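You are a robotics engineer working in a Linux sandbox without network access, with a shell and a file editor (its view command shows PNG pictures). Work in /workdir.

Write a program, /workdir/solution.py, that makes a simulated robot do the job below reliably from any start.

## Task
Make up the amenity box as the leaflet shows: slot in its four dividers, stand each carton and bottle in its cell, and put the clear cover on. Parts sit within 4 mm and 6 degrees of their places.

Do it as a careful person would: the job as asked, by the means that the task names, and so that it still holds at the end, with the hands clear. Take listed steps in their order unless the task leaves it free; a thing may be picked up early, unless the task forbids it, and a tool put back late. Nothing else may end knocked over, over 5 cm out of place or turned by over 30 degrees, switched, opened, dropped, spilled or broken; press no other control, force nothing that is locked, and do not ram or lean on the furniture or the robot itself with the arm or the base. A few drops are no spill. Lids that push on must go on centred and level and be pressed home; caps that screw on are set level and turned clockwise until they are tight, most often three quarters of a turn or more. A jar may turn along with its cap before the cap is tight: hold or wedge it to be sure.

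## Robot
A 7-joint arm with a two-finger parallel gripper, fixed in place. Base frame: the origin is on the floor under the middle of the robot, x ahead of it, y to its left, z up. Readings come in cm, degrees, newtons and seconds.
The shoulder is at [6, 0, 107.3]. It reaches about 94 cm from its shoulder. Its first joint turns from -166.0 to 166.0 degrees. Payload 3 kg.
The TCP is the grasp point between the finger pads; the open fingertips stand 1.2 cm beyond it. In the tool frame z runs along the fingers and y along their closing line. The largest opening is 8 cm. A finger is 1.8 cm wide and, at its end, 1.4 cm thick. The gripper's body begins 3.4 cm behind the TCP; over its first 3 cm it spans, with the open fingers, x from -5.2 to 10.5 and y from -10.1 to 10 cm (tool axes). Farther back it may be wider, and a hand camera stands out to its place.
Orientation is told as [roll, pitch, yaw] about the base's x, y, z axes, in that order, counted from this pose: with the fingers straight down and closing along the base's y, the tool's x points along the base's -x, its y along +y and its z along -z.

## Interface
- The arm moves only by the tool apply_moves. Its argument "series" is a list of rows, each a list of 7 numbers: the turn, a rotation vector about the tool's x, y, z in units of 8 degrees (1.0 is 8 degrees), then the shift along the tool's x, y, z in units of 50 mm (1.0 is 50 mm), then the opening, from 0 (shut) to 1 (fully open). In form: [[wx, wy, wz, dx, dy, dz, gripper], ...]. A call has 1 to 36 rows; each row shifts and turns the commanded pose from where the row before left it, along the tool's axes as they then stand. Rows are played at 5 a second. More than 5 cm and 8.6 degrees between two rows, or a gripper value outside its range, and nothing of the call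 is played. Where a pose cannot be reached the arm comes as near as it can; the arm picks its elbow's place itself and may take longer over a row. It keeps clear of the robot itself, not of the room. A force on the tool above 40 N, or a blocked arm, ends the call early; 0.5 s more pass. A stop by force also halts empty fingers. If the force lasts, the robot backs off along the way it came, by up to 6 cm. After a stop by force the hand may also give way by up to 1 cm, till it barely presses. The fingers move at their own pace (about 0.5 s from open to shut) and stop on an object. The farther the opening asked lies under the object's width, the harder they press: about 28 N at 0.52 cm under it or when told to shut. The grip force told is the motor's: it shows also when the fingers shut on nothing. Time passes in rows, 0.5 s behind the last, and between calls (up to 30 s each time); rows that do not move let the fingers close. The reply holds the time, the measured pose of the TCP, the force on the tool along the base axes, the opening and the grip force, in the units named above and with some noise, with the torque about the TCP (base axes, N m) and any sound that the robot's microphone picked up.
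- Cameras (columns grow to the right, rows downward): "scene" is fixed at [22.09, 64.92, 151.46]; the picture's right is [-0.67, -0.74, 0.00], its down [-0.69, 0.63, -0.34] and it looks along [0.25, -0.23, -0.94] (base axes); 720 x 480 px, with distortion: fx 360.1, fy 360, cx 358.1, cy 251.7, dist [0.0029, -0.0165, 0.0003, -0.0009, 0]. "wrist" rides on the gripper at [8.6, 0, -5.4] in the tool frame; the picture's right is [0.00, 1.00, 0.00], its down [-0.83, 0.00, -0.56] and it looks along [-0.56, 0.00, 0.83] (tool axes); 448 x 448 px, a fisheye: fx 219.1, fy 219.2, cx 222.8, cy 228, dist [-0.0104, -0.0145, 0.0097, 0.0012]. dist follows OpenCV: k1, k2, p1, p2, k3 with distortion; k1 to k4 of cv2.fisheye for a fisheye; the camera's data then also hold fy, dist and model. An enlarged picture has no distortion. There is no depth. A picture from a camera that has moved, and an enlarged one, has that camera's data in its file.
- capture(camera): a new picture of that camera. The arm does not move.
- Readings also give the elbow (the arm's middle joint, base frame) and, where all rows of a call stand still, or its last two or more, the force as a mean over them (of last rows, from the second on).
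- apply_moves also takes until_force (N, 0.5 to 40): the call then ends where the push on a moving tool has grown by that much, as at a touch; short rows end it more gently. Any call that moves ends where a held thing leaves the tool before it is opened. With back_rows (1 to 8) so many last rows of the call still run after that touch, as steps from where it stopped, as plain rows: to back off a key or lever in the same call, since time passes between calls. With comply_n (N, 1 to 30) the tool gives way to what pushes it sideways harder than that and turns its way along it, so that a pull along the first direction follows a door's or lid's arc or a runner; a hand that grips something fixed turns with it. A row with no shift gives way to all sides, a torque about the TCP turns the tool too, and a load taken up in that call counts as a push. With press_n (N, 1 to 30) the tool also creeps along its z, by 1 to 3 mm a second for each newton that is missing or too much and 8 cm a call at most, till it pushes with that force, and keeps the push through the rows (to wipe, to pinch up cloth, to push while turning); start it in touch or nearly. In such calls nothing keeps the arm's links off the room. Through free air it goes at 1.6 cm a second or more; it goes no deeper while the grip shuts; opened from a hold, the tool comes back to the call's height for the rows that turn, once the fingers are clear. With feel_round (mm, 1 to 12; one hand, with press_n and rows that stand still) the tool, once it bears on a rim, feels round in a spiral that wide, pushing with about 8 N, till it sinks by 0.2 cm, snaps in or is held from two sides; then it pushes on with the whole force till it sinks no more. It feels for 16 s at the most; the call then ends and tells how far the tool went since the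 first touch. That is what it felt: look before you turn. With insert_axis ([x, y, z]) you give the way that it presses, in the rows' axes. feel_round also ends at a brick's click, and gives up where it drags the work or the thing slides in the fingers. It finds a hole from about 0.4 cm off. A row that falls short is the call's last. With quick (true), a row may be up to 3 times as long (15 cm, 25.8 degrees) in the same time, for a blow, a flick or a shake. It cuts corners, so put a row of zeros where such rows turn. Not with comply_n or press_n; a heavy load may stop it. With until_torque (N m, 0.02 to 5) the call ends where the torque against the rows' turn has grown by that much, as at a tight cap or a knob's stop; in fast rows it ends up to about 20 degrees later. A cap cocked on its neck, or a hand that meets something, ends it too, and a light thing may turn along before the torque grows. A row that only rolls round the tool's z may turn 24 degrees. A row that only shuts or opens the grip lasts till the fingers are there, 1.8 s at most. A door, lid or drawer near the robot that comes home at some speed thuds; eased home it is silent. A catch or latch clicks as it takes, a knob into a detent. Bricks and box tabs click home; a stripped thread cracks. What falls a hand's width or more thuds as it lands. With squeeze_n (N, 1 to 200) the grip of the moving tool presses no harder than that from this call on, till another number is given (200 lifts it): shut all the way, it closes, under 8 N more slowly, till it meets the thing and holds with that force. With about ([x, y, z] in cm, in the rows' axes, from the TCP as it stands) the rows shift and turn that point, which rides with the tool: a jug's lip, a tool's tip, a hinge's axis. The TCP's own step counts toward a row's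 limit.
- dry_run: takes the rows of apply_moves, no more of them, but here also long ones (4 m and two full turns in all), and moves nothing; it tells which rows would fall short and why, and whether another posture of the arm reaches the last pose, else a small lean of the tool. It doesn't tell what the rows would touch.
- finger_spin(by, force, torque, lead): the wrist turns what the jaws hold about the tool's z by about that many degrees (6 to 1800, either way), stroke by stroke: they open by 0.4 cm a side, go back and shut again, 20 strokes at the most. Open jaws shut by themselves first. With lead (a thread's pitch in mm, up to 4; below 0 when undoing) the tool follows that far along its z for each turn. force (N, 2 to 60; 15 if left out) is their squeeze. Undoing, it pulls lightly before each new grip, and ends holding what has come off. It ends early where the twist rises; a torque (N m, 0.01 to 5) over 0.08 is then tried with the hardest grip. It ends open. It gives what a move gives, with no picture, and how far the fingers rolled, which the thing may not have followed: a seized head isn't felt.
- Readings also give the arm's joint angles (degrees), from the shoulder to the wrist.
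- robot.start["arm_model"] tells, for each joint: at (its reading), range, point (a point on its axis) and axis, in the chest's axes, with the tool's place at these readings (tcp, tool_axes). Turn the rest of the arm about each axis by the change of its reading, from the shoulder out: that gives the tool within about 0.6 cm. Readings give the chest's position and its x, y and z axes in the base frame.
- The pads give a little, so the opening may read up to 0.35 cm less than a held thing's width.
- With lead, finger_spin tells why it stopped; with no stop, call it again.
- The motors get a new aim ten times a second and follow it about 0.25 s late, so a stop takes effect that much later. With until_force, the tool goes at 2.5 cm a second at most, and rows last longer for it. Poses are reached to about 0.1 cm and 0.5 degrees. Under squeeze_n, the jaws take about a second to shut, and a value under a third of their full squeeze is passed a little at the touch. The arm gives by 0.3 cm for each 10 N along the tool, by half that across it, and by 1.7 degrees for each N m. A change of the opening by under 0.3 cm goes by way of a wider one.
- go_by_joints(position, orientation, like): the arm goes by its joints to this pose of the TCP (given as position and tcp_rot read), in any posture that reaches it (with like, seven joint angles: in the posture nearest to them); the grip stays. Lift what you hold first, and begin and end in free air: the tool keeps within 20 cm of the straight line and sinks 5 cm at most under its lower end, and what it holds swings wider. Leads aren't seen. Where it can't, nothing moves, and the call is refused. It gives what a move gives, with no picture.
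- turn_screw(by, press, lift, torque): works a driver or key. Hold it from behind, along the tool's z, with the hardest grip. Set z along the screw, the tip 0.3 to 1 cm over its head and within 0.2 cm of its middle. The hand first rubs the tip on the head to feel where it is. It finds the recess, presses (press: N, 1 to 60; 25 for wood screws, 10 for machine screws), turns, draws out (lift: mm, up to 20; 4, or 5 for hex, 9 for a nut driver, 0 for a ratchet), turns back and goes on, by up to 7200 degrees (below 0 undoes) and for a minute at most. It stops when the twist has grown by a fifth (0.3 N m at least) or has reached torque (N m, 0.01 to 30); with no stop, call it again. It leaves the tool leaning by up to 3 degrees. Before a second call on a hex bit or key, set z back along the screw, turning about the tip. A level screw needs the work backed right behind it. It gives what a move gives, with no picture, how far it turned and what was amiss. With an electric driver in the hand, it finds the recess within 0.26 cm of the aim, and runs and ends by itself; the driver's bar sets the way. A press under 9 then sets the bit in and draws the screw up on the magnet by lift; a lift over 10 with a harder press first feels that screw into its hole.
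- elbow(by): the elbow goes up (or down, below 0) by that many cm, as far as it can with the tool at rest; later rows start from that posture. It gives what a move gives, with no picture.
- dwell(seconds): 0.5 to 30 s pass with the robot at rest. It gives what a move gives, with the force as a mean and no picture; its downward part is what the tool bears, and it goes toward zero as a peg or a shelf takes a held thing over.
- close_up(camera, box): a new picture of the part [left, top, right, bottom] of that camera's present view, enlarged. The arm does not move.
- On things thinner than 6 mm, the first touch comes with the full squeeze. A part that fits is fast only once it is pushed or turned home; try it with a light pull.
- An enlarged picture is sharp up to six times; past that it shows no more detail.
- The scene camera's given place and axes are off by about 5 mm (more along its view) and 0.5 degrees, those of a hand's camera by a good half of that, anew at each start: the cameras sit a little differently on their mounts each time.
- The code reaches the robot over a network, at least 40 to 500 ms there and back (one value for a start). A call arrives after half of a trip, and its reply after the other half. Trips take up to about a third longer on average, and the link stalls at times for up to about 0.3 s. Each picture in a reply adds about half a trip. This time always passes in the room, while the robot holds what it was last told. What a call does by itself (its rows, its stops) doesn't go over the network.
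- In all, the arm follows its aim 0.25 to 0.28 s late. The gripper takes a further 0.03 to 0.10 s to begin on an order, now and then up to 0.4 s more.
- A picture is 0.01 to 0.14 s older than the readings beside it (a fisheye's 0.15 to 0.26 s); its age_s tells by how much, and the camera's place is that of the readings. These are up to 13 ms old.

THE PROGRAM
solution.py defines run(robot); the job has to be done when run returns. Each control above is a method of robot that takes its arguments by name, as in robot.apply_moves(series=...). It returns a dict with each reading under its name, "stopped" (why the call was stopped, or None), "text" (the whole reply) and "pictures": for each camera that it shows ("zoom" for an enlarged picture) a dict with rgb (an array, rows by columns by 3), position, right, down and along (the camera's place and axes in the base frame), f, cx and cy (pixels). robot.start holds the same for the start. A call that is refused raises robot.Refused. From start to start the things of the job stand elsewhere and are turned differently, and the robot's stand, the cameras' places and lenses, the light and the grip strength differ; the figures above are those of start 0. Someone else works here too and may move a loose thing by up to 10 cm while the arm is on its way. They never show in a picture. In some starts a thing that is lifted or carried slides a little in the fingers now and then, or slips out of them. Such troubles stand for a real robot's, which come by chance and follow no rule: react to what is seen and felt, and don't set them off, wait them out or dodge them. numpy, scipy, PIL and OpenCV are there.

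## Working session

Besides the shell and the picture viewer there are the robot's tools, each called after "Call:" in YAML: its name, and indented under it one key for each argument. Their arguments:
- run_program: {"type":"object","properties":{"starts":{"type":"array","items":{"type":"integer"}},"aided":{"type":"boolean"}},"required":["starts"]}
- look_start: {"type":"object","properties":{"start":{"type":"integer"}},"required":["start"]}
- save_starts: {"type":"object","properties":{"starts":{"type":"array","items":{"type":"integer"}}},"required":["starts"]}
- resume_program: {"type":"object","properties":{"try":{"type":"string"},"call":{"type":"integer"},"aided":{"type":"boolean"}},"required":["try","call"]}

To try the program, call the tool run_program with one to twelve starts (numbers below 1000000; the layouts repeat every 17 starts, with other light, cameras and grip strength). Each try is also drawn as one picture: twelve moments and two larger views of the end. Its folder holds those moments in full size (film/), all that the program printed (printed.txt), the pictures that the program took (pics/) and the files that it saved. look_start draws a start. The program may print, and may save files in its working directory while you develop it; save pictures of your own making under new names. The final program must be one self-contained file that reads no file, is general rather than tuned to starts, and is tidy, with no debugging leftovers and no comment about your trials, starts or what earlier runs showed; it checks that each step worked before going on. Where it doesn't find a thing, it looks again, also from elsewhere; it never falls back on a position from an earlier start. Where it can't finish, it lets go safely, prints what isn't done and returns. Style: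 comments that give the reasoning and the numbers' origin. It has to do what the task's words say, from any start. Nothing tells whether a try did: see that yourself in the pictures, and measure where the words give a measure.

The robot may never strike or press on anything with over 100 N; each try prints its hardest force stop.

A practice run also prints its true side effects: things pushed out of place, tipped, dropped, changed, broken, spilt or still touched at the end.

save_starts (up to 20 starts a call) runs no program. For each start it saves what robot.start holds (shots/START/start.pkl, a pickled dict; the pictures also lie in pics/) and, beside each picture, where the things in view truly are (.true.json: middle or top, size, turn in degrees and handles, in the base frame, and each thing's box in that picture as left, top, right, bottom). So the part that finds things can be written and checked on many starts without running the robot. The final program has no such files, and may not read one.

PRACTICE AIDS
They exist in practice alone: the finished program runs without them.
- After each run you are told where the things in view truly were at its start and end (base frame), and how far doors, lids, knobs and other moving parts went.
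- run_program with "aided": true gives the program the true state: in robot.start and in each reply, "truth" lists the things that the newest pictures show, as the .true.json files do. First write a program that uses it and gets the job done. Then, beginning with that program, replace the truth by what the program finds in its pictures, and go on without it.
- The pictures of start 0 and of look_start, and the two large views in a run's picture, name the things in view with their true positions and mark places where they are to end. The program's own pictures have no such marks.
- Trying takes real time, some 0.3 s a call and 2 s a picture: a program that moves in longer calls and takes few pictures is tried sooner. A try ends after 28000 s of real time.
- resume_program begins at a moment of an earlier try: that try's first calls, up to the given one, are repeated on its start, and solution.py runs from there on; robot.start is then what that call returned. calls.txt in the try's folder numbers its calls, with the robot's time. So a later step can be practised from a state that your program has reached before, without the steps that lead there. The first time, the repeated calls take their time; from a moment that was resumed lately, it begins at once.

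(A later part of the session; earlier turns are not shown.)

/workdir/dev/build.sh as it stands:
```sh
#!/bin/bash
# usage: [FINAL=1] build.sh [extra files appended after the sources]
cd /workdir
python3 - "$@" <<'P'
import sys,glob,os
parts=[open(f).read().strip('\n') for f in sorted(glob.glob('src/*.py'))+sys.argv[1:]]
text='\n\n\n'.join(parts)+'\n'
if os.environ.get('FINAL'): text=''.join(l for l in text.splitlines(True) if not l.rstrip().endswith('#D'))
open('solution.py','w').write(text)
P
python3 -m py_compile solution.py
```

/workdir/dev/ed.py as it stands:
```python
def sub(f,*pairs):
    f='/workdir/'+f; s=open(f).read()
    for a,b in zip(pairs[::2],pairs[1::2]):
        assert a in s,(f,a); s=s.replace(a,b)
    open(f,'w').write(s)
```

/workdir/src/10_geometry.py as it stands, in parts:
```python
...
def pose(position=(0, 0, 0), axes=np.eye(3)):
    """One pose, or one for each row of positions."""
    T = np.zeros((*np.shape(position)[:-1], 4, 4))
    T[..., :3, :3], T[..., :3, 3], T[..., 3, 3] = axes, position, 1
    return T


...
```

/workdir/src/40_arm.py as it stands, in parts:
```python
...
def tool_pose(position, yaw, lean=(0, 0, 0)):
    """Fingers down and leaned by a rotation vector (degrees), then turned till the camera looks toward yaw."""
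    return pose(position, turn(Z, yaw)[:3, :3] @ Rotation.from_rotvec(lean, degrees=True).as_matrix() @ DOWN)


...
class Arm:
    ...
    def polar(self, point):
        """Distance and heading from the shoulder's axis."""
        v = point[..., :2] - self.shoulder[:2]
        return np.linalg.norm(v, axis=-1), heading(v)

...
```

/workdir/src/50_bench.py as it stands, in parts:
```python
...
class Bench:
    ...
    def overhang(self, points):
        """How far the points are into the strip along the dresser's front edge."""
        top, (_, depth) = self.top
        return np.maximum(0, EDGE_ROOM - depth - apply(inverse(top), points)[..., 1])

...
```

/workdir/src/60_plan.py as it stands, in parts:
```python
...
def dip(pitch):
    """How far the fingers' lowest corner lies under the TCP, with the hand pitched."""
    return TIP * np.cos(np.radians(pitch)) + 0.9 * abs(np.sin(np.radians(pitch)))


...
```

```bash
cd /workdir && sed -n 1770,2151p solution.py
```

```text
                    return goal, tool, opening
        return None


# ----------------------------------------------------------------------------------------------
# Handling one part: taking it, carrying it, lowering it into its place.
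# ----------------------------------------------------------------------------------------------

# Cartons keep their shape up to 18 N and stay dented after 30; the bottles get the same care.
SOFT, SOFT_GRIP, FIRM_GRIP = (*CARTONS, BOTTLE), 12, 28
TOUCH = 4  # N: just over the noise of the force reading, and enough for a slot's lead-in to steer a part
PRESS_HOME = 12  # N


def faces_held(shape, held, opening):
    """The axis of a block that lies along the jaws' closing line, as far as their opening tells; None if askew."""
    sizes = np.ptp(shape.blocks[0], axis=0)
    along = np.abs(held[1, :3]) * (sizes - 0.35 < opening) * (opening < sizes + 0.05)
    return int(along.argmax()) if along.max() > 0.3 else None


class Handler(Planner):
    grasp = None  # the last one taken
    jammed = False  # the load would not go in, so it may not sit in the hand as it seems to

    def sight(self, thing, slide=0.7):
        """Looks closely from where the hand is, and notes the thing's pose, or that it is no longer there."""
        if thing.holder:
            self.sight(thing.holder)
        view, swivel = self.eye.close(apply(thing.pose, thing.shape.corners)), thing.swivel(thing.pose, slide)
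        group, screens = self.outfit(thing, thing.pose)
        # In a clip it can slide along and lean over, and little else.
        spans = (slide, 0.15, 0, 6, 0, swivel / 2) if thing.holder else (slide, slide, 0, 0, 0, swivel)
        T, share = refit([view], group, thing.pose, np.divide(spans, 3), spans, screens, footing(thing.pose))
        if not share:  # hidden from here, so the jaws will have to tell
            return
        # A side seen this steeply mirrors its surroundings, so colours count for little. The cover's edges are faint.
        if share * min(1, 0.7 + self.looks(thing, [view], T)) < (0.44 if thing.shape is COVER else 0.5):
            thing.lost = True
            raise Trouble(f"the {thing.name} is no longer where it was")
        if thing.holder:  # the jaws will set it straight again
            T = T @ turn(X, -np.degrees(untwist(inverse(thing.pose) @ T)[3]))
        self.move(thing, T)

    def mishap(self, thing, hand, what):
        """Notes that the hand's pose did not work out, and that the thing needs a new look."""
        self.spoilt, thing.lost = (*self.spoilt, hand), True
        return Trouble(what)

    def take_hold(self, thing, grasp, opening):
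        """Brings the open jaws round the thing, after a last look from 4 cm over it, and shuts them."""
        arm, goal = self.arm, thing.pose @ grasp.tool
        over = max(0.3, apply(thing.pose, thing.shape.corners)[:, 2].max() - goal[2, 3])
        arm.grip = opening / FULL_OPENING
        self.go(withdrawn(goal, over + 4.2))
        self.sight(thing)
        goal = thing.pose @ grasp.tool
        arm.follow([withdrawn(goal, over + 2.2)] * 2)
        if arm.follow([withdrawn(goal, 0.4 * grasp.thin)], step=0.4, rest=1, until_force=6) and grasp.thin:
            arm.follow([withdrawn(goal, -0.25)], step=0.08, until_force=TOUCH - 1)
        if gap(arm.at, goal)[0] > 0.4:
            arm.follow([withdrawn(goal, over + 2.2)], 0.8)
            raise self.mishap(thing, goal, f"the hand touched something on its way to the {thing.name}")
        arm.set_opening(0, squeeze_n=SOFT_GRIP if thing.shape in SOFT else FIRM_GRIP)
        arm.play(arm.still(2))
        squared = grasp.span > grasp.width and faces_held(thing.shape, inverse(grasp.tool), arm.opening) is not None
        if not (squared or max(0.15, grasp.span - 0.6) < arm.opening < grasp.span + 0.25):  # the pads give up to 0.35
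            arm.set_opening(opening)
            arm.follow([withdrawn(goal, over + 2.2)], 0.8)
            raise self.mishap(thing, goal, f"the jaws did not shut on the {thing.name}")
        self.grasp, self.jammed = grasp, False

    def pick(self, part, grasp, opening):
        arm = self.arm
        self.take_hold(part, grasp, opening)
        # The pads centre the part between them and square it up; the rest of the landing's error stays.
        held = twist(untwist(inverse(arm.at) @ part.pose @ grasp.tool) * [1, 0, 1, 0, 1, 0]) @ inverse(grasp.tool)
        self.load, part.holder, part.packed = (part, held), None, False
        arm.follow([withdrawn(arm.at, 1.2)], 0.4, exact=False)  # slowly out of a clip or slot, which may pull it aside
        self.check_load()
        arm.follow([raised(arm.at, max(0, self.travel_height(arm.at) - arm.at[2, 3]))], 3.0)
        self.check_load()

    def check_load(self):
        """Makes sure that the part is still held. True if it has just turned square between the pads."""
        arm, (part, held), grasp = self.arm, self.load, self.grasp
        if "left the tool" in (arm.reply["stopped"] or ""):  # it may only have turned: empty jaws would shut now
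            arm.play(arm.still(4))
        if arm.opening < max(0.15, grasp.width - 0.5):
            part.pose, part.lost, self.load = arm.at @ held, True, None
            arm.set_opening(grasp.span + LET_GO)
            raise Trouble(f"the {part.name} slipped out of the fingers")
        if grasp.span == grasp.width or (axis := faces_held(part.shape, held, arm.opening)) is None:
            return False
        normal = held[:3, axis] * np.sign(held[1, axis])
        held = turn(unit(np.cross(normal, Y)), angle(normal, Y)) @ held
        self.load = part, shift(y=-apply(held, part.shape.core)[1]) @ held
        self.grasp = grasp._replace(span=arm.opening, width=arm.opening)
        return True

    def carry(self, path, step=3.0, **options):
        """As Arm.follow, and makes sure that the part is still held as it was."""
        arrived = self.arm.follow(path, step, **options)
        if self.check_load():
            raise Trouble(f"the {self.load[0].name} turned in the jaws")
        return arrived

    def go(self, goal):
        if not self.load:
            super().go(goal)
        elif not self.carry(self.route(goal), rest=2):
            raise Trouble(f"the move with the {self.load[0].name} was stopped")

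    def measure_load(self):
        """Finds how the part sits in the hand now, as it may slide and pivot between the pads. Returns the pictures."""
        part, held = self.load
        corners = apply(held, part.shape.corners)
        crops = [corners]
        if part.shape.size[0] > 12 > 3 * np.ptp(corners[:, 1]):  # seen edge on, its ends need enlarging one by one
            crops = [np.r_[end, end + 3 * side * held[:3, 0] + 1.5 * Y, end - 1.5 * Y]
                     for end, side in ((corners[:4], 1), (corners[4:], -1))]
        views = [self.eye.close(apply(self.arm.at, np.r_[crop, crop + 0.8 * Z])) for crop in crops]
        hand, screens = views[0].hand, self.screens(part)
        down = unit(hand[:3, 1] * hand[2, 1] - Z)  # in the plane of the pads
        pivot = pose(hand[:3, 3], np.c_[np.cross(hand[:3, 1], down), hand[:3, 1], down])
        # The pads fix a flat part's heading. The cover's could change, but it shows better on the dresser than here.
        swivel, most = (0, 6) if part.shape is COVER else [0.7 * bool(part.period)] * 2
        colours = part.colours if len(crops) > 1 else ()  # or an edge behind it may pass for its narrow end

        def fitted(move, spans, slack):
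            guess = pivot @ move @ inverse(pivot) @ hand @ held
            T, share = fit(views, part.shape, guess, spans, screens, pivot, colours, slack)
            moved = np.linalg.norm(apply(T, part.shape.middle) - apply(hand @ held, part.shape.middle))
            return share and share + 0.1 * part.looks(views, T, screens) - 0.12 * moved, T

        score, T = fitted(np.eye(4), (0.15, 0.1, 0.1, 0.7, 1.5, swivel), 0.5)
        # Its parallel edges give many near fits, so a slide is searched piecemeal. It has to fit clearly better,
        # and the more so the longer it is: false fits 1 cm along the line of sight gain up to 0.12.
        slid = max((fitted(shift(z=z) @ turn(Y, pitch), (0.5, 0.05, 0.3, 0.5, 3, most), 3 if colours else 0.5)
                    for z in (-0.3, 0.15, 0.6, 1.05) for pitch in (-9, -4.5, 0, 4.5, 9)), key=lambda t: t[0])
        if score and slid[0] > np.clip(0.68, score + 0.03, score + 0.15):
            score, T = slid
        if score > 0.4:
            self.load = part, inverse(hand) @ T
        return views

    def measure(self, holder, views=()):
        """Measures where the box or the rack stands, in the views and a new one. Returns them all."""
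        views = [*views, self.eye.close(apply(holder.pose, holder.shape.corners))]
        group, screens = self.outfit(holder, holder.pose)
        T, share = refit(views, group, holder.pose, (0.12, 0.12, 0, 0, 0, 0.6), (0.8, 0.8, 0, 0, 0, 3), screens)
        if share < 0.5:
            holder.lost = True
            raise Trouble(f"the {holder.name} is no longer where it was")
        self.move(holder, T)
        return views

    def put_in(self, holder, place):
        """Lowers the held part into a place in the box or the rack, given in that one's frame, and lets go."""
        arm, part = self.arm, self.load[0]

        def hand_at(height, aside=np.eye(4)):
            return raised(holder.pose @ place @ aside, height) @ inverse(self.load[1])

        # Heights over its seat: where the part meets the holder's walls, its tallest content, and anything at all.
        seat = apply(holder.pose @ place, part.shape.corners)[:, 2].min()
        tops = [apply(t.pose, t.shape.corners)[:, 2].max() - seat
                for t in (holder, *self.parts) if holder in (t, t.holder)]
        walls, over = tops[0], max(tops)
        if holder is self.rack or part.shape in (PLAIN, GROOVED):
            entry = walls
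        else:
            entry = over if part.shape is COVER else SHEET_HEIGHT
        self.go(hand_at(over + 2.5))
        self.measure(holder, self.measure_load())
        play = 0.2 if part.shape is COVER else 0.1  # how far off a part may be and still go in
        nudges = [shift(y=play), turn(Z, 5 * play), shift(x=play)]  # the turn moves the ends of a long part as far
        for aside in (np.eye(4), np.eye(4), *[way for nudge in nudges for way in (nudge, inverse(nudge))]):
            self.carry([hand_at(over + 1.0)] * 2)
            self.carry([hand_at(entry + 0.8)], 0.4, rest=1, until_force=TOUCH)
            self.measure(holder, self.measure_load())
            most = MAX_SLIDE + 0.3 if holder is self.box else 0.5
            slide = self.slide_for(self.obstacles(), hand_at(0), self.grasp.span, most)
            if slide == np.inf:
                break
            self.carry([hand_at(entry + 0.5, aside)], 0.2)
            inside = max(slide, walls - 0.7)
            for _ in range(2):  # the slot's lead-in may push hard enough for one stop
                if self.carry([hand_at(inside, aside)], 0.1, until_force=TOUCH):
                    break
            self.measure_load()
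            aim = raised(holder.pose @ place, inside)
            miss = apply(arm.at @ self.load[1], part.shape.corners) - apply(aim, part.shape.corners)
            if miss[:, 2].max() > 0.4:
                continue
            if slide < inside:
                self.carry([hand_at(slide or -0.15, aside)], 0.2, until_force=TOUCH)
            if part.shape is COVER:
                self.carry([raised(arm.at, -0.6)], 0.1, until_force=PRESS_HOME - TOUCH)
            part.holder = holder
            return self.let_go(holder.pose @ place)
        self.spoilt, self.jammed = (*self.spoilt, hand_at(0)), True
        raise Trouble(f"the {part.name} does not go into the {holder.name} as it is held")

    def set_down(self, T):
        """Lowers the held part till it touches the dresser at T, and lets go."""
        self.go(raised(T, 2.5) @ inverse(self.load[1]))
        self.measure_load()
        goal = T @ inverse(self.load[1])
        if self.carry([raised(goal, 1.0)], 0.4, rest=1, until_force=TOUCH):
            self.carry([raised(goal, -0.4)], 0.1, until_force=TOUCH)
        self.let_go(T)

    def let_go(self, T):
        """Opens just enough, and draws the fingers up off the part, which is expected to settle at T."""
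        arm, part = self.arm, self.load[0]
        arm.set_opening(max(arm.opening, self.grasp.width) + LET_GO)
        part.pose, self.load = T, None
        arm.follow([withdrawn(arm.at, 2.5 + max(0, apply(T, part.shape.corners)[:, 2].max() - arm.at[2, 3]))], 0.8)

    def look_in(self, part):
        """Looks into the box from two sides, so that heights show, and notes whether the part sits in its place."""
        radius, bearing = self.arm.polar(self.box.pose[:3, 3])
        views, whole = [], []
        for spin in sorted((-50, 50), key=lambda spin: abs(spin - self.arm.spin(self.arm.at))):
            self.go_to_look(self.arm.around(radius - 3, bearing, self.ground + 15), bearing + spin)
            whole = self.measure(self.box, whole)
            views.append(self.eye.close(apply(part.pose, part.shape.corners)))
        screens, pitch, swivel = self.screens(part), np.clip(60 / part.shape.size[0], 3, 6), 2 * bool(part.period)
        roll = 0 if part.shape in CARTONS else 3  # only its top shows, and its cell keeps it within 5 degrees
        narrow, wide = (0.2, 0.2, 0.05, roll, 0.5, swivel), (0.3, 0.3, 0.7, roll, pitch, swivel)
        T, share = refit(views, part.shape, part.pose, narrow, wide, screens)
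        miss = np.abs(apply(T, part.shape.corners) - apply(part.pose, part.shape.corners)).max(0)
        part.packed = share > 0.5 and miss[2] < 0.3
        if not part.packed:
            part.holder, part.lost = None, True
            raise Trouble(f"the {part.name} does not sit in its place")
        if part.shape in CARTONS:
            part.pose = T

    def slide(self, part, tool, T):
        """Presses the shut fingertips on the part, and draws it over the dresser to T."""
        arm, pull = self.arm, T @ inverse(part.pose)
        arm.grip = 0.0
        self.go(raised(part.pose @ tool, 4.2))
        self.sight(part)
        goal = part.pose @ tool
        if arm.follow([raised(goal, 1.0)], 0.4, rest=1, until_force=TOUCH):
            arm.follow([raised(goal, -0.4)], 0.1, until_force=TOUCH - 1)
        if abs(arm.at[2, 3] - goal[2, 3]) > 0.3:
            arm.follow([raised(goal, 4.2)], 0.8)
            raise self.mishap(part, goal, f"the fingertips did not come down on the {part.name}")
        pressed = raised(arm.at, -0.2)  # the arm gives that much under about 5 N
        arm.follow([pressed, pressed, pull @ pressed], 0.3, until_force=15)
        part.pose = pose(arm.at[:3, 3] * [1, 1, 0] - goal[:3, 3] * [1, 1, 0]) @ part.pose
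        arm.follow([raised(arm.at, 4.2)], 0.8)

    def drag_box(self, goal, tool, opening):
        """Slides the box over the dresser by a wall."""
        arm = self.arm
        self.take_hold(self.box, Grasp(tool, WALL, WALL, False, 0), opening)
        held = inverse(arm.at) @ self.box.pose
        arm.follow([goal @ inverse(held)], step=0.3, rest=1, until_force=12)
        T = arm.at @ held
        self.move(self.box, footing(raised(T, self.ground - T[2, 3])))
        arm.set_opening(WALL + LET_GO)
        arm.follow([raised(arm.at, 4.5)], 0.8, rest=2)
        self.sight(self.box)


# ----------------------------------------------------------------------------------------------
# The job.
# ----------------------------------------------------------------------------------------------

MAX_STEPS = 30  # for one part: it takes two if all goes well, and up to six more to recover from a fall
MAX_REPEATS = 4  # of the same trouble with one part


class Packer(Handler):
    def advance(self, part):
        """Takes the next step toward having the part in its place, whatever state things are in."""
        doubtful = [t for t in (self.box, part.holder, part) if t and t.lost]
        if self.rack.lost and part in self.parts[:len(IN_RACK)]:
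            doubtful = [self.rack]
        if self.load:
            # A short look round is taken with the load in hand, unless that is the cover, which veils the colours.
            if not doubtful or self.load[0].shape is COVER or not self.look_for(doubtful[0], doubtful[0].pose, 12):
                self.unload(part)
        elif doubtful:
            self.search(doubtful[0])
        elif part.holder is self.box:
            self.look_in(part)
        elif plan := self.plan_dragging():
            self.drag_box(*plan)
        else:
            self.perform(self.next_move(part))

    def perform(self, move):
        part, (_, T, holder) = move.part, move.berth
        place = holder and inverse(holder.pose) @ T
        if not self.load and move.grasp.span:
            self.pick(part, move.grasp, move.opening)
            if self.grasp is not move.grasp:  # it turned square in the jaws, so the plan no longer holds
                return
        if holder:
            self.put_in(holder, place)
        elif self.load:
            self.set_down(T)
        else:
            self.slide(part, move.grasp.tool, T)
        if holder is not self.box and not self.look_for(part, part.pose, 4):
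            part.holder, part.lost = None, True
            raise Trouble(f"the {part.name} did not stay where it was set down")

    def unload(self, wanted=None):
        """Plans anew for the part in the hand: toward the box if it is wanted and can go, else to any berth."""
        part, held = self.load
        part.pose = self.arm.at @ held
        takes = [(0, self.grasp._replace(tool=inverse(held)), self.arm.opening)]
        move = (part is wanted and not (self.jammed or self.box.lost) and self.plan(part, takes=takes)
                or self.choose(part, takes, self.berths(part, [*part.rests(), (3, part.grounded(part.pose))])))
        if not move:
            raise Trouble(f"there is nowhere to set the {part.name} down")
        self.perform(move)

    def attempt(self, step, *arguments):
        """Takes the step. Returns what went wrong, if anything did."""
        try:
            step(*arguments)
        except (Trouble, self.robot.Refused, ValueError) as trouble:  # the last from a fit that had nothing to go on
            print(f"Setback: {trouble}")
            return str(trouble)
        return None

    def pack(self, part):
        troubles = collections.Counter()
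        for _ in range(MAX_STEPS):
            troubles.update(filter(None, [self.attempt(self.advance, part)]))
            if part.packed or MAX_REPEATS in troubles.values():
                break
        return part.packed

    def prepare(self):
        """Finds every thing, as the hand has to steer clear of them all."""
        if all(self.attempt(self.survey) for _ in range(3)):
            return False
        for thing in (self.rack, *self.parts[len(IN_RACK):]):
            for _ in range(2):
                if thing.lost:
                    self.attempt(self.search, thing)
        return True

    def work(self):
        dividers, contents, cover = self.parts[:len(IN_RACK)], self.parts[len(IN_RACK):-1], self.parts[-1]
        if not (self.prepare() and all(map(self.pack, dividers))):
            return
        for part in contents:
            if not self.pack(part):  # the others can still go in, once it is known what is in their way
                if self.load and self.attempt(self.unload):
                    return
                if part.lost:
                    self.attempt(self.search, part)
        if all(part.packed for part in contents):
            self.pack(cover)

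    def finish(self):
        """Sets down whatever is still held, and draws the hand back clear of everything."""
        for _ in range(2):
            if self.load:
                self.attempt(self.unload)
        if not self.load:
            self.arm.grip = 1.0
        bearing = self.arm.polar(self.arm.at[:3, 3])[1]
        self.attempt(self.go, tool_pose(self.arm.around(50, bearing, self.ground + 25), bearing))


def run(robot):
    packer = Packer(robot)
    packer.work()
    packer.finish()
    undone = [part.name for part in packer.parts if not part.packed]
    print(f"Not in place: {', '.join(undone)}." if undone else "The box is made up.")
```

```bash
cd /workdir/dev && cat > /tmp/ed1.py <<'EOF'
from ed import sub
sub('src/60_plan',
'''            way, radius = np.linalg.norm(spots[:, :3, 3] - part.pose[:3, 3], axis=1), self.arm.polar(spots[:, :3, 3])[0]
            costs = (3 + 4 * bool(holder) + way / 10 + np.maximum(0, radius - 75) / 2 + self.overhang(spots[:, :3, 3]) / 3
''',
'''            points = spots[:, :3, 3]
            way, radius = np.linalg.norm(points - part.pose[:3, 3], axis=1), self.arm.polar(points)[0]
            costs = (3 + 4 * bool(holder) + way / 10 + np.maximum(0, radius - 75) / 2 + self.overhang(points) / 3
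''',
'''        stances = [tool_pose(dip(pitch) * Z, yaw, pitch * Y) for yaw in range(0, 360, 20) for pitch in range(-45, 46, 15)]
''',
'''        stances = [tool_pose(dip(pitch) * Z, yaw, pitch * Y)
                   for yaw in range(0, 360, 20) for pitch in range(-45, 46, 15)]
''')
EOF
cat ed.py; ls ../src
```

```text
def sub(f,*pairs):
    f='/workdir/'+f; s=open(f).read()
    for a,b in zip(pairs[::2],pairs[1::2]):
        assert a in s,(f,a); s=s.replace(a,b)
    open(f,'w').write(s)
10_geometry.py
20_shape.py
25_parts.py
30_view.py
35_search.py
37_fallen.py
40_arm.py
50_bench.py
60_plan.py
70_hand.py
80_main.py
```

```bash
cd /workdir/dev && sed -i "s#src/60_plan'#src/60_plan.py'#" /tmp/ed1.py && PYTHONPATH=. python3 /tmp/ed1.py && cd .. && FINAL=1 dev/build.sh && awk 'length>120 {print FILENAME": "FNR": "length}' solution.py; python3 -m pyflakes solution.py 2>/dev/null; python3 -c "import ast;ast.parse(open('solution.py').read())"; md5sum solution.py; cp solution.py /tmp/final_v2.py; grep -n -i -E "trial|start [0-9]|#D|debug|run [0-9]" solution.py
```

```text
00909345cce7b20fa367106b09c29504  solution.py
```

Call:
run_program:
  starts: [500,501,502,503,504,505,506,507,508,509]

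```text
start 500: the program ran to its end; ended at 664 s after 346 calls; force stops 0; side effects: none; picture: runs/054_start500/film.png
truly, at the start (base frame, cm): amenity box middle [37.2, 57.3, 81.7], turned -42.0 degrees; plain long divider middle [21.2, 73.5, 82.2], turned 45.0 degrees; grooved long divider middle [23.8, 71.0, 82.2], turned 45.0 degrees; short divider middle [22.6, 65.1, 82.2], turned 45.0 degrees; short divider middle [29.7, 72.1, 82.2], turned 45.0 degrees; dental kit carton middle [45.0, 42.6, 82.0], turned 42.0 degrees; dental kit carton middle [74.9, 33.3, 82.0], turned -107.0 degrees; shower cap carton middle [50.6, 26.6, 82.3], turned 147.0 degrees; sewing kit carton middle [58.0, 28.6, 82.3], turned 59.0 degrees; lotion bottle middle [61.2, 23.0, 82.9], turned 63.0 degrees; lotion bottle middle [68.7, 46.2, 82.9], turned 121.0 degrees; clear cover middle [13.3, 79.4, 84.4], turned 44.0 degrees
truly, at the end (base frame, cm): amenity box middle [37.2, 57.3, 81.7], turned -42.0 degrees; plain long divider middle [38.3, 58.6, 82.8], turned -42.0 degrees; grooved long divider middle [36.7, 56.6, 82.8], turned -42.0 degrees; short divider middle [32.9, 57.8, 82.8], turned 47.0 degrees; short divider middle [37.8, 53.4, 82.8], turned 48.0 degrees; dental kit carton middle [39.1, 59.4, 83.2], turned 138.0 degrees; dental kit carton middle [37.5, 57.7, 83.2], turned -42.0 degrees; shower cap carton middle [30.7, 59.8, 83.5], turned 138.0 degrees; sewing kit carton middle [35.4, 55.5, 83.5], turned 138.0 degrees; lotion bottle middle [39.2, 52.2, 84.1], turned 96.0 degrees; lotion bottle middle [41.5, 50.0, 84.1], turned 139.0 degrees; clear cover middle [37.2, 57.2, 85.6], turned -42.0 degrees; leaflet middle [50.7, 71.5,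 94.3], turned -47.0 degrees; divider rack middle [23.8, 71.0, 80.8], turned -45.0 degrees
truly, parts that move: top amenity cupboard drawer slides from 0 (shut) to 308 (open) mm: 0 at the start, 0 to 0 on the way, 0 at the end; left amenity cupboard door turns from 0 (shut) to 108 (open) degrees: 0 at the start, 0 to 0 on the way, 0 at the end
The box is made up.

start 501: the program ran to its end; ended at 686 s after 387 calls; force stops 0; side effects: none; picture: runs/054_start501/film.png
truly, at the start (base frame, cm): amenity box middle [48.3, 55.4, 81.7], turned -48.0 degrees; plain long divider middle [31.8, 70.0, 82.2], turned 45.0 degrees; grooved long divider middle [34.4, 67.4, 82.2], turned 45.0 degrees; short divider middle [33.2, 61.5, 82.2], turned 45.0 degrees; short divider middle [40.3, 68.6, 82.2], turned 45.0 degrees; dental kit carton middle [38.9, 47.6, 82.0], turned 134.0 degrees; dental kit carton middle [67.0, 42.7, 82.0], turned 63.0 degrees; shower cap carton middle [59.9, 26.7, 82.3], turned 153.0 degrees; sewing kit carton middle [81.5, 37.8, 82.3], turned -54.0 degrees; lotion bottle middle [72.8, 25.7, 82.9], turned -42.0 degrees; lotion bottle middle [53.3, 34.5, 82.9], turned -104.0 degrees; clear cover middle [22.7, 73.7, 84.4], turned 46.0 degrees; divider rack middle [34.3, 67.5, 80.8], turned -45.0 degrees
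truly, at the end (base frame, cm): amenity box middle [47.6, 54.8, 81.7], turned -49.0 degrees; plain long divider middle [49.0, 55.9, 82.8], turned -49.0 degrees; grooved long divider middle [47.1, 54.2, 82.8], turned -49.0 degrees; short divider middle [43.4, 55.8, 82.8], turned 41.0 degrees; short divider middle [47.8, 50.8, 82.8], turned 40.0 degrees; dental kit carton middle [49.8, 56.7, 83.2], turned 131.0 degrees; dental kit carton middle [48.1, 55.0, 83.2], turned 132.0 degrees; shower cap carton middle [41.4, 58.1, 83.5], turned 131.0 degrees; sewing kit carton middle [45.7, 53.3, 83.5], turned 132.0 degrees; lotion bottle middle [49.0, 49.4, 84.1], turned 0.0 degrees; lotion bottle middle [51.3, 47.1, 84.1], turned -92.0 degrees; clear cover middle [47.6, 54.9, 85.6], turned -48.0 degrees; divider rack middle [34.5, 67.3, 80.8], turned -45.0 degrees; leaflet middle [56.0, 73.4, 94.3], turned -45.0 degrees
truly, parts that move: top amenity cupboard drawer slides from 0 (shut) to 308 (open) mm: 0 at the start, 0 to 0 on the way, 0 at the end; left amenity cupboard door turns from 0 (shut) to 108 (open) degrees: 0 at the start, 0 to 0 on the way, 0 at the end
The box is made up.

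start 502: the program ran to its end; ended at 753 s after 371 calls; force stops 0; side effects: none; picture: runs/054_start502/film.png
truly, at the start (base frame, cm): amenity box middle [39.4, 67.0, 81.7], turned -49.0 degrees; plain long divider middle [21.2, 80.6, 82.2], turned 45.0 degrees; grooved long divider middle [23.8, 78.0, 82.2], turned 45.0 degrees; short divider middle [22.6, 72.1, 82.2], turned 45.0 degrees; short divider middle [29.7, 79.2, 82.2], turned 45.0 degrees; dental kit carton middle [48.1, 52.4, 82.0], turned 45.0 degrees; dental kit carton middle [61.3, 30.8, 82.0], turned -34.0 degrees; shower cap carton middle [59.2, 53.3, 82.3], turned -159.0 degrees; sewing kit carton middle [37.6, 50.1, 82.3], turned -140.0 degrees; lotion bottle middle [65.0, 48.1, 82.9], turned 70.0 degrees; lotion bottle middle [48.4, 44.1, 82.9], turned -83.0 degrees; clear cover middle [12.9, 85.5, 84.4], turned 53.0 degrees
truly, at the end (base frame, cm): amenity box middle [37.8, 65.6, 81.7], turned -49.0 degrees; plain long divider middle [39.2, 66.7, 82.8], turned 131.0 degrees; grooved long divider middle [37.2, 65.0, 82.8], turned -49.0 degrees; short divider middle [33.6, 66.6, 82.8], turned 40.0 degrees; short divider middle [38.0, 61.6, 82.8], turned 40.0 degrees; dental kit carton middle [40.1, 67.6, 83.2], turned 131.0 degrees; dental kit carton middle [38.3, 66.0, 83.2], turned -49.0 degrees; shower cap carton middle [31.7, 68.9, 83.5], turned -49.0 degrees; sewing kit carton middle [35.9, 64.2, 83.5], turned -50.0 degrees; lotion bottle middle [41.4, 57.7, 84.1], turned 81.0 degrees; lotion bottle middle [39.2, 60.2, 84.1], turned -72.0 degrees; clear cover middle [37.8, 65.5, 85.6], turned -49.0 degrees; divider rack middle [23.7, 78.1, 80.8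], turned -45.0 degrees; leaflet middle [50.5, 80.2, 94.3], turned -44.0 degrees
truly, parts that move: top amenity cupboard drawer slides from 0 (shut) to 308 (open) mm: 0 at the start, 0 to 0 on the way, 0 at the end; left amenity cupboard door turns from 0 (shut) to 108 (open) degrees: 0 at the start, 0 to 0 on the way, 0 at the end
The box is made up.

start 503: the program ran to its end; ended at 592 s after 346 calls; force stops 0; side effects: none; picture: runs/054_start503/film.png
truly, at the start (base frame, cm): amenity box middle [57.3, 53.5, 81.7], turned -33.0 degrees; plain long divider middle [39.7, 69.8, 82.2], turned 43.0 degrees; grooved long divider middle [42.2, 67.2, 82.2], turned 43.0 degrees; short divider middle [40.8, 61.3, 82.2], turned 43.0 degrees; short divider middle [48.1, 68.1, 82.2], turned 43.0 degrees; dental kit carton middle [66.8, 42.1, 82.0], turned 45.0 degrees; dental kit carton middle [70.7, 38.1, 82.0], turned 49.0 degrees; shower cap carton middle [45.3, 46.2, 82.3], turned -57.0 degrees; sewing kit carton middle [73.5, 24.4, 82.3], turned 23.0 degrees; lotion bottle middle [80.3, 21.9, 82.9], turned 45.0 degrees; lotion bottle middle [76.8, 34.9, 82.9], turned -22.0 degrees; clear cover middle [29.5, 75.2, 84.4], turned -149.0 degrees
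truly, at the end (base frame, cm): amenity box middle [57.3, 53.5, 81.7], turned -33.0 degrees; plain long divider middle [58.3, 55.0, 82.8], turned -33.0 degrees; grooved long divider middle [56.9, 52.7, 82.8], turned -33.0 degrees; short divider middle [52.9, 53.4, 82.8], turned 57.0 degrees; short divider middle [58.6, 49.7, 82.8], turned 56.0 degrees; dental kit carton middle [58.8, 56.0, 83.2], turned 147.0 degrees; dental kit carton middle [57.5, 54.0, 83.2], turned 147.0 degrees; shower cap carton middle [50.4, 55.0, 83.5], turned -33.0 degrees; sewing kit carton middle [55.8, 51.6, 83.5], turned 147.0 degrees; lotion bottle middle [62.8, 46.9, 84.1], turned 87.0 degrees; lotion bottle middle [60.0, 48.7, 84.1], turned 20.0 degrees; clear cover middle [57.3, 53.5, 85.6], turned 147.0 degrees; divider rack middle [42.0, 67.4, 80.8], turned -47.0 degrees; leaflet middle [72.8, 64.6, 94.3], turned -46.0 degrees
truly, parts that move: top amenity cupboard drawer slides from 0 (shut) to 308 (open) mm: 0 at the start, 0 to 0 on the way, 0 at the end; left amenity cupboard door turns from 0 (shut) to 108 (open) degrees: 0 at the start, 0 to 0 on the way, 0 at the end; middle amenity cupboard drawer slides from 0 (shut) to 308 (open) mm: 0 at the start, 0 to 0 on the way, 0 at the end
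The box is made up.

start 504: the program ran to its end; ended at 747 s after 408 calls; force stops 0; side effects: none; picture: runs/054_start504/film.png
truly, at the start (base frame, cm): amenity box middle [48.6, 50.3, 81.7], turned -152.0 degrees; plain long divider middle [34.9, 65.4, 82.2], turned 50.0 degrees; grooved long divider middle [37.7, 63.1, 82.2], turned 50.0 degrees; short divider middle [37.0, 57.1, 82.2], turned 50.0 degrees; short divider middle [43.5, 64.8, 82.2], turned 50.0 degrees; dental kit carton middle [79.4, 41.8, 82.0], turned -135.0 degrees; dental kit carton middle [63.0, 34.0, 82.0], turned 61.0 degrees; shower cap carton middle [68.5, 26.4, 82.3], turned 68.0 degrees; sewing kit carton middle [86.8, 21.7, 82.3], turned -50.0 degrees; lotion bottle middle [56.5, 40.0, 82.9], turned 118.0 degrees; lotion bottle middle [80.5, 17.8, 82.9], turned -108.0 degrees; clear cover middle [26.5, 72.3, 84.4], turned 49.0 degrees
truly, at the end (base frame, cm): amenity box middle [48.6, 50.3, 81.7], turned -152.0 degrees; plain long divider middle [49.5, 48.8, 82.8], turned 28.0 degrees; grooved long divider middle [48.2, 51.1, 82.8], turned -152.0 degrees; short divider middle [50.7, 54.2, 82.8], turned 119.0 degrees; short divider middle [44.8, 51.1, 82.8], turned 119.0 degrees; dental kit carton middle [50.1, 47.8, 83.2], turned -151.0 degrees; dental kit carton middle [48.9, 49.9, 83.2], turned 28.0 degrees; shower cap carton middle [53.3, 55.7, 83.5], turned 28.0 degrees; sewing kit carton middle [47.7, 52.6, 83.5], turned 29.0 degrees; lotion bottle middle [43.1, 50.1, 84.1], turned 86.0 degrees; lotion bottle middle [40.3, 48.6, 84.1], turned -114.0 degrees; clear cover middle [48.6, 50.5, 85.6], turned 29.0 degrees; divider rack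 middle [37.6, 63.2, 80.8], turned -40.0 degrees; leaflet middle [65.3, 63.9, 94.3], turned -45.0 degrees
truly, parts that move: top amenity cupboard drawer slides from 0 (shut) to 308 (open) mm: 0 at the start, 0 to 0 on the way, 0 at the end; left amenity cupboard door turns from 0 (shut) to 108 (open) degrees: 0 at the start, 0 to 0 on the way, 0 at the end; middle amenity cupboard drawer slides from 0 (shut) to 308 (open) mm: 0 at the start, 0 to 0 on the way, 0 at the end
Setback: the right bottle slipped out of the fingers
Setback: the right bottle slipped out of the fingers
The box is made up.

start 505: the program ran to its end; ended at 693 s after 383 calls; force stops 0; side effects: none; picture: runs/054_start505/film.png
truly, at the start (base frame, cm): amenity box middle [48.2, -43.3, 81.7], turned 76.0 degrees; plain long divider middle [66.2, -27.5, 82.2], turned -44.0 degrees; grooved long divider middle [63.7, -30.1, 82.2], turned -44.0 degrees; short divider middle [57.8, -29.1, 82.2], turned -44.0 degrees; short divider middle [65.0, -36.0, 82.2], turned -44.0 degrees; dental kit carton middle [38.5, -56.2, 82.0], turned -45.0 degrees; dental kit carton middle [32.4, -84.2, 82.0], turned -128.0 degrees; shower cap carton middle [16.9, -72.5, 82.3], turned -41.0 degrees; sewing kit carton middle [34.9, -64.5, 82.3], turned -84.0 degrees; lotion bottle middle [29.1, -75.0, 82.9], turned 67.0 degrees; lotion bottle middle [20.6, -57.9, 82.9], turned 84.0 degrees; clear cover middle [75.7, -24.4, 84.4], turned -47.0 degrees
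truly, at the end (base frame, cm): amenity box middle [48.3, -43.3, 81.7], turned 76.0 degrees; plain long divider middle [46.6, -42.9, 82.8], turned 76.0 degrees; grooved long divider middle [49.1, -43.6, 82.8], turned 76.0 degrees; short divider middle [51.4, -41.0, 82.8], turned -14.0 degrees; dental kit carton middle [45.5, -42.6, 83.2], turned 76.0 degrees; dental kit carton middle [47.9, -43.2, 83.2], turned 76.0 degrees; shower cap carton middle [49.0, -50.5, 83.5], turned 76.0 degrees; sewing kit carton middle [50.7, -44.3, 83.5], turned 76.0 degrees; lotion bottle middle [52.5, -36.2, 84.1], turned 128.0 degrees; lotion bottle middle [51.8, -39.4, 84.1], turned 161.0 degrees; clear cover middle [48.3, -43.3, 85.6], turned -104.0 degrees; divider rack middle [63.8, -30.0, 80.8], turned -134.0 degrees; leaflet middle [63.9, -58.2, 94.3], turned -135.0 degrees
truly, parts that move: top amenity cupboard drawer slides from 0 (shut) to 308 (open) mm: 0 at the start, 0 to 0 on the way, 0 at the end; left amenity cupboard door turns from 0 (shut) to 108 (open) degrees: 0 at the start, 0 to 0 on the way, 0 at the end; middle amenity cupboard drawer slides from 0 (shut) to 308 (open) mm: 0 at the start, 0 to 0 on the way, 0 at the end
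The box is made up.

start 506: the program ran to its end; ended at 676 s after 372 calls; force stops 0; side effects: none; picture: runs/054_start506/film.png
truly, at the start (base frame, cm): amenity box middle [41.5, 48.2, 81.7], turned -43.0 degrees; plain long divider middle [23.0, 60.7, 82.2], turned 45.0 degrees; grooved long divider middle [25.6, 58.1, 82.2], turned 45.0 degrees; short divider middle [24.5, 52.2, 82.2], turned 45.0 degrees; short divider middle [31.5, 59.3, 82.2], turned 45.0 degrees; dental kit carton middle [53.5, 28.8, 82.0], turned 135.0 degrees; dental kit carton middle [79.1, 24.6, 82.0], turned 38.0 degrees; shower cap carton middle [32.2, 41.6, 82.3], turned 116.0 degrees; sewing kit carton middle [63.0, 40.3, 82.3], turned 43.0 degrees; lotion bottle middle [49.4, 24.2, 82.9], turned 89.0 degrees; lotion bottle middle [42.1, 30.6, 82.9], turned 109.0 degrees; clear cover middle [19.0, 72.3, 84.4], turned -132.0 degrees; divider rack middle [25.5, 58.2, 80.8], turned -45.0 degrees; leaflet middle [51.3, 64.3, 94.3], turned -42.0 degrees
truly, at the end (base frame, cm): amenity box middle [40.7, 48.2, 81.7], turned -43.0 degrees; plain long divider middle [42.0, 49.5, 82.8], turned 137.0 degrees; grooved long divider middle [40.1, 47.6, 82.8], turned -43.0 degrees; short divider middle [36.4, 48.9, 82.8], turned 47.0 degrees; short divider middle [41.3, 44.3, 82.8], turned 47.0 degrees; dental kit carton middle [42.7, 50.4, 83.2], turned 137.0 degrees; dental kit carton middle [41.1, 48.6, 83.2], turned 136.0 degrees; shower cap carton middle [34.2, 51.0, 83.5], turned 137.0 degrees; sewing kit carton middle [38.9, 46.5, 83.5], turned 137.0 degrees; lotion bottle middle [45.0, 40.8, 84.1], turned 106.0 degrees; lotion bottle middle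 [42.6, 43.0, 84.1], turned 126.0 degrees; clear cover middle [40.7, 48.3, 85.6], turned 137.0 degrees; leaflet middle [51.3, 64.3, 94.3], turned -42.0 degrees; divider rack middle [25.5, 58.2, 80.8], turned -45.0 degrees
truly, parts that move: top amenity cupboard drawer slides from 0 (shut) to 308 (open) mm: 0 at the start, 0 to 0 on the way, 0 at the end; left amenity cupboard door turns from 0 (shut) to 108 (open) degrees: 0 at the start, 0 to 0 on the way, 0 at the end
The box is made up.

start 507: the program ran to its end; ended at 766 s after 380 calls; force stops 0; side effects: none; picture: runs/054_start507/film.png
truly, at the start (base frame, cm): amenity box middle [42.3, 55.8, 81.7], turned 58.0 degrees; plain long divider middle [27.5, 71.3, 82.2], turned 32.0 degrees; grooved long divider middle [29.5, 68.2, 82.2], turned 32.0 degrees; short divider middle [27.0, 62.7, 82.2], turned 32.0 degrees; short divider middle [35.5, 68.0, 82.2], turned 32.0 degrees; dental kit carton middle [53.2, 49.8, 82.0], turned 40.0 degrees; dental kit carton middle [58.2, 46.6, 82.0], turned 46.0 degrees; shower cap carton middle [69.6, 24.8, 82.3], turned -102.0 degrees; sewing kit carton middle [64.5, 40.6, 82.3], turned -142.0 degrees; lotion bottle middle [58.9, 31.9, 82.9], turned -79.0 degrees; lotion bottle middle [72.9, 43.5, 82.9], turned -174.0 degrees; clear cover middle [19.4, 84.6, 84.4], turned 46.0 degrees; divider rack middle [29.4, 68.3, 80.8], turned -58.0 degrees
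truly, at the end (base frame, cm): amenity box middle [42.4, 55.7, 81.7], turned 58.0 degrees; plain long divider middle [41.0, 56.6, 82.8], turned 58.0 degrees; grooved long divider middle [43.2, 55.2, 82.8], turned 58.0 degrees; short divider middle [42.6, 51.3, 82.8], turned 149.0 degrees; dental kit carton middle [39.9, 57.3, 83.2], turned 58.0 degrees; dental kit carton middle [42.0, 55.9, 83.2], turned 58.0 degrees; shower cap carton middle [41.0, 48.6, 83.5], turned -122.0 degrees; sewing kit carton middle [44.3, 54.1, 83.5], turned -121.0 degrees; lotion bottle middle [48.9, 61.3, 84.1], turned -81.0 degrees; lotion bottle middle [47.1, 58.4, 84.1], turned -161.0 degrees; clear cover middle [42.6, 55.5, 85.6], turned 58.0 degrees; divider rack middle [29.6, 68.2, 80.8], turned -58.0 degrees; leaflet middle [53.0, 76.0, 94.3], turned -45.0 degrees
truly, parts that move: top amenity cupboard drawer slides from 0 (shut) to 308 (open) mm: 0 at the start, 0 to 0 on the way, 0 at the end; left amenity cupboard door turns from 0 (shut) to 108 (open) degrees: 0 at the start, 0 to 0 on the way, 0 at the end; middle amenity cupboard drawer slides from 0 (shut) to 308 (open) mm: 0 at the start, 0 to 0 on the way, 0 at the end
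The box is made up.

start 508: the program ran to its end; ended at 699 s after 347 calls; force stops 0; side effects: none; picture: runs/054_start508/film.png
truly, at the start (base frame, cm): amenity box middle [38.6, 52.4, 81.7], turned -41.0 degrees; plain long divider middle [24.7, 70.0, 82.2], turned 45.0 degrees; grooved long divider middle [27.3, 67.4, 82.2], turned 45.0 degrees; short divider middle [26.2, 61.5, 82.2], turned 45.0 degrees; short divider middle [33.2, 68.6, 82.2], turned 45.0 degrees; dental kit carton middle [52.7, 43.3, 82.0], turned 47.0 degrees; dental kit carton middle [65.5, 24.5, 82.0], turned -135.0 degrees; shower cap carton middle [68.0, 16.6, 82.3], turned -105.0 degrees; sewing kit carton middle [73.9, 36.6, 82.3], turned -78.0 degrees; lotion bottle middle [64.4, 46.2, 82.9], turned 111.0 degrees; lotion bottle middle [35.7, 41.4, 82.9], turned 163.0 degrees; clear cover middle [15.0, 74.8, 84.4], turned 42.0 degrees; divider rack middle [27.2, 67.5, 80.8], turned -45.0 degrees
truly, at the end (base frame, cm): amenity box middle [38.6, 52.4, 81.7], turned -41.0 degrees; plain long divider middle [39.7, 53.8, 82.8], turned -41.0 degrees; grooved long divider middle [38.1, 51.7, 82.8], turned -41.0 degrees; short divider middle [34.3, 52.9, 82.8], turned 49.0 degrees; short divider middle [39.4, 48.6, 82.8], turned 49.0 degrees; dental kit carton middle [40.4, 54.7, 83.2], turned 139.0 degrees; dental kit carton middle [39.0, 52.7, 83.2], turned -41.0 degrees; shower cap carton middle [32.0, 54.8, 83.5], turned -41.0 degrees; sewing kit carton middle [36.9, 50.6, 83.5], turned -41.0 degrees; lotion bottle middle [43.2, 45.1, 84.1], turned 115.0 degrees; lotion bottle middle [40.6, 47.3, 84.1], turned 167.0 degrees; clear cover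 middle [38.7, 52.5, 85.6], turned -41.0 degrees; divider rack middle [27.3, 67.5, 80.8], turned -45.0 degrees; leaflet middle [52.4, 70.1, 94.3], turned -44.0 degrees
truly, parts that move: top amenity cupboard drawer slides from 0 (shut) to 308 (open) mm: 0 at the start, 0 to 0 on the way, 0 at the end; left amenity cupboard door turns from 0 (shut) to 108 (open) degrees: 0 at the start, 0 to 0 on the way, 0 at the end
The box is made up.

start 509: the program ran to its end; ended at 886 s after 406 calls; force stops 0; side effects: none; picture: runs/054_start509/film.png
truly, at the start (base frame, cm): amenity box middle [44.7, 59.2, 81.7], turned 135.0 degrees; plain long divider middle [23.1, 74.8, 82.2], turned 39.0 degrees; grooved long divider middle [25.4, 71.9, 82.2], turned 39.0 degrees; short divider middle [23.6, 66.2, 82.2], turned 39.0 degrees; short divider middle [31.4, 72.4, 82.2], turned 39.0 degrees; dental kit carton middle [37.7, 49.3, 82.0], turned 118.0 degrees; dental kit carton middle [55.6, 44.9, 82.0], turned 34.0 degrees; shower cap carton middle [72.8, 54.0, 82.3], turned 99.0 degrees; sewing kit carton middle [59.3, 34.0, 82.3], turned -3.0 degrees; lotion bottle middle [70.7, 39.4, 82.9], turned 90.0 degrees; lotion bottle middle [67.6, 31.2, 82.9], turned -180.0 degrees; clear cover middle [15.8, 82.2, 84.4], turned 49.0 degrees
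truly, at the end (base frame, cm): amenity box middle [44.7, 59.2, 81.7], turned 135.0 degrees; plain long divider middle [43.5, 57.9, 82.8], turned 135.0 degrees; grooved long divider middle [45.3, 59.8, 82.8], turned 135.0 degrees; short divider middle [49.1, 58.4, 82.8], turned 45.0 degrees; short divider middle [44.3, 63.1, 82.8], turned 45.0 degrees; dental kit carton middle [42.6, 57.2, 83.2], turned 135.0 degrees; dental kit carton middle [44.4, 58.8, 83.2], turned 135.0 degrees; shower cap carton middle [51.3, 56.2, 83.5], turned 136.0 degrees; sewing kit carton middle [46.7, 60.8, 83.5], turned 135.0 degrees; lotion bottle middle [40.8, 66.6, 84.1], turned 120.0 degrees; lotion bottle middle [43.1, 64.2, 84.1], turned -150.0 degrees; clear cover middle [44.6, 59.2, 85.6], turned -45.0 degrees; divider rack middle [25.3, 72.1, 80.8], turned -51.0 degrees; leaflet middle [54.7, 74.5, 94.3], turned -45.0 degrees
truly, parts that move: top amenity cupboard drawer slides from 0 (shut) to 308 (open) mm: 0 at the start, 0 to 0 on the way, 0 at the end; left amenity cupboard door turns from 0 (shut) to 108 (open) degrees: 0 at the start, 0 to 0 on the way, 0 at the end; middle amenity cupboard drawer slides from 0 (shut) to 308 (open) mm: 0 at the start, 0 to 0 on the way, 0 at the end
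Setback: the green dental kit slipped out of the fingers
Setback: the cover slipped out of the fingers
The box is made up.
```

```bash
cd /workdir && md5sum solution.py runs/054_start500/solution.py && ls runs/054_start505 runs/054_start505/film && ls runs/054_start505/pics | tail -12 && cat runs/054_start505/printed.txt && tail -25 runs/054_start505/calls.txt | cut -c1-160
```

```text
00909345cce7b20fa367106b09c29504  solution.py
00909345cce7b20fa367106b09c29504  runs/054_start500/solution.py
runs/054_start505:
calls.txt
film
film.png
pics
printed.txt
solution.py

runs/054_start505/film:
00_0s.png
01_27s.png
02_90s.png
03_120s.png
04_155s.png
05_200s.png
06_236s.png
07_299s.png
08_377s.png
09_466s.png
10_579s.png
11_693s.png
409_zoom.json
409_zoom.png
413_zoom.json
413_zoom.png
420_zoom.json
420_zoom.png
421_zoom.json
421_zoom.png
423_zoom.json
423_zoom.png
424_zoom.json
424_zoom.png
The box is made up.
359 646.7 s apply_moves
360 648.1 s apply_moves
361 649.4 s apply_moves
362 655.2 s apply_moves
363 655.4 s close_up
364 656.9 s close_up
365 658.4 s apply_moves
366 659.4 s apply_moves
367 659.5 s close_up
368 660.6 s close_up
369 662.1 s apply_moves
370 669.2 s apply_moves
371 673.4 s apply_moves
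372 673.6 s close_up
373 677.2 s apply_moves
374 678.7 s apply_moves
375 679.8 s apply_moves
376 681.2 s apply_moves
377 683.6 s apply_moves
378 683.7 s close_up
379 684.1 s close_up
380 688.9 s apply_moves
381 689.0 s close_up
382 689.4 s close_up
383 692.9 s apply_moves
```

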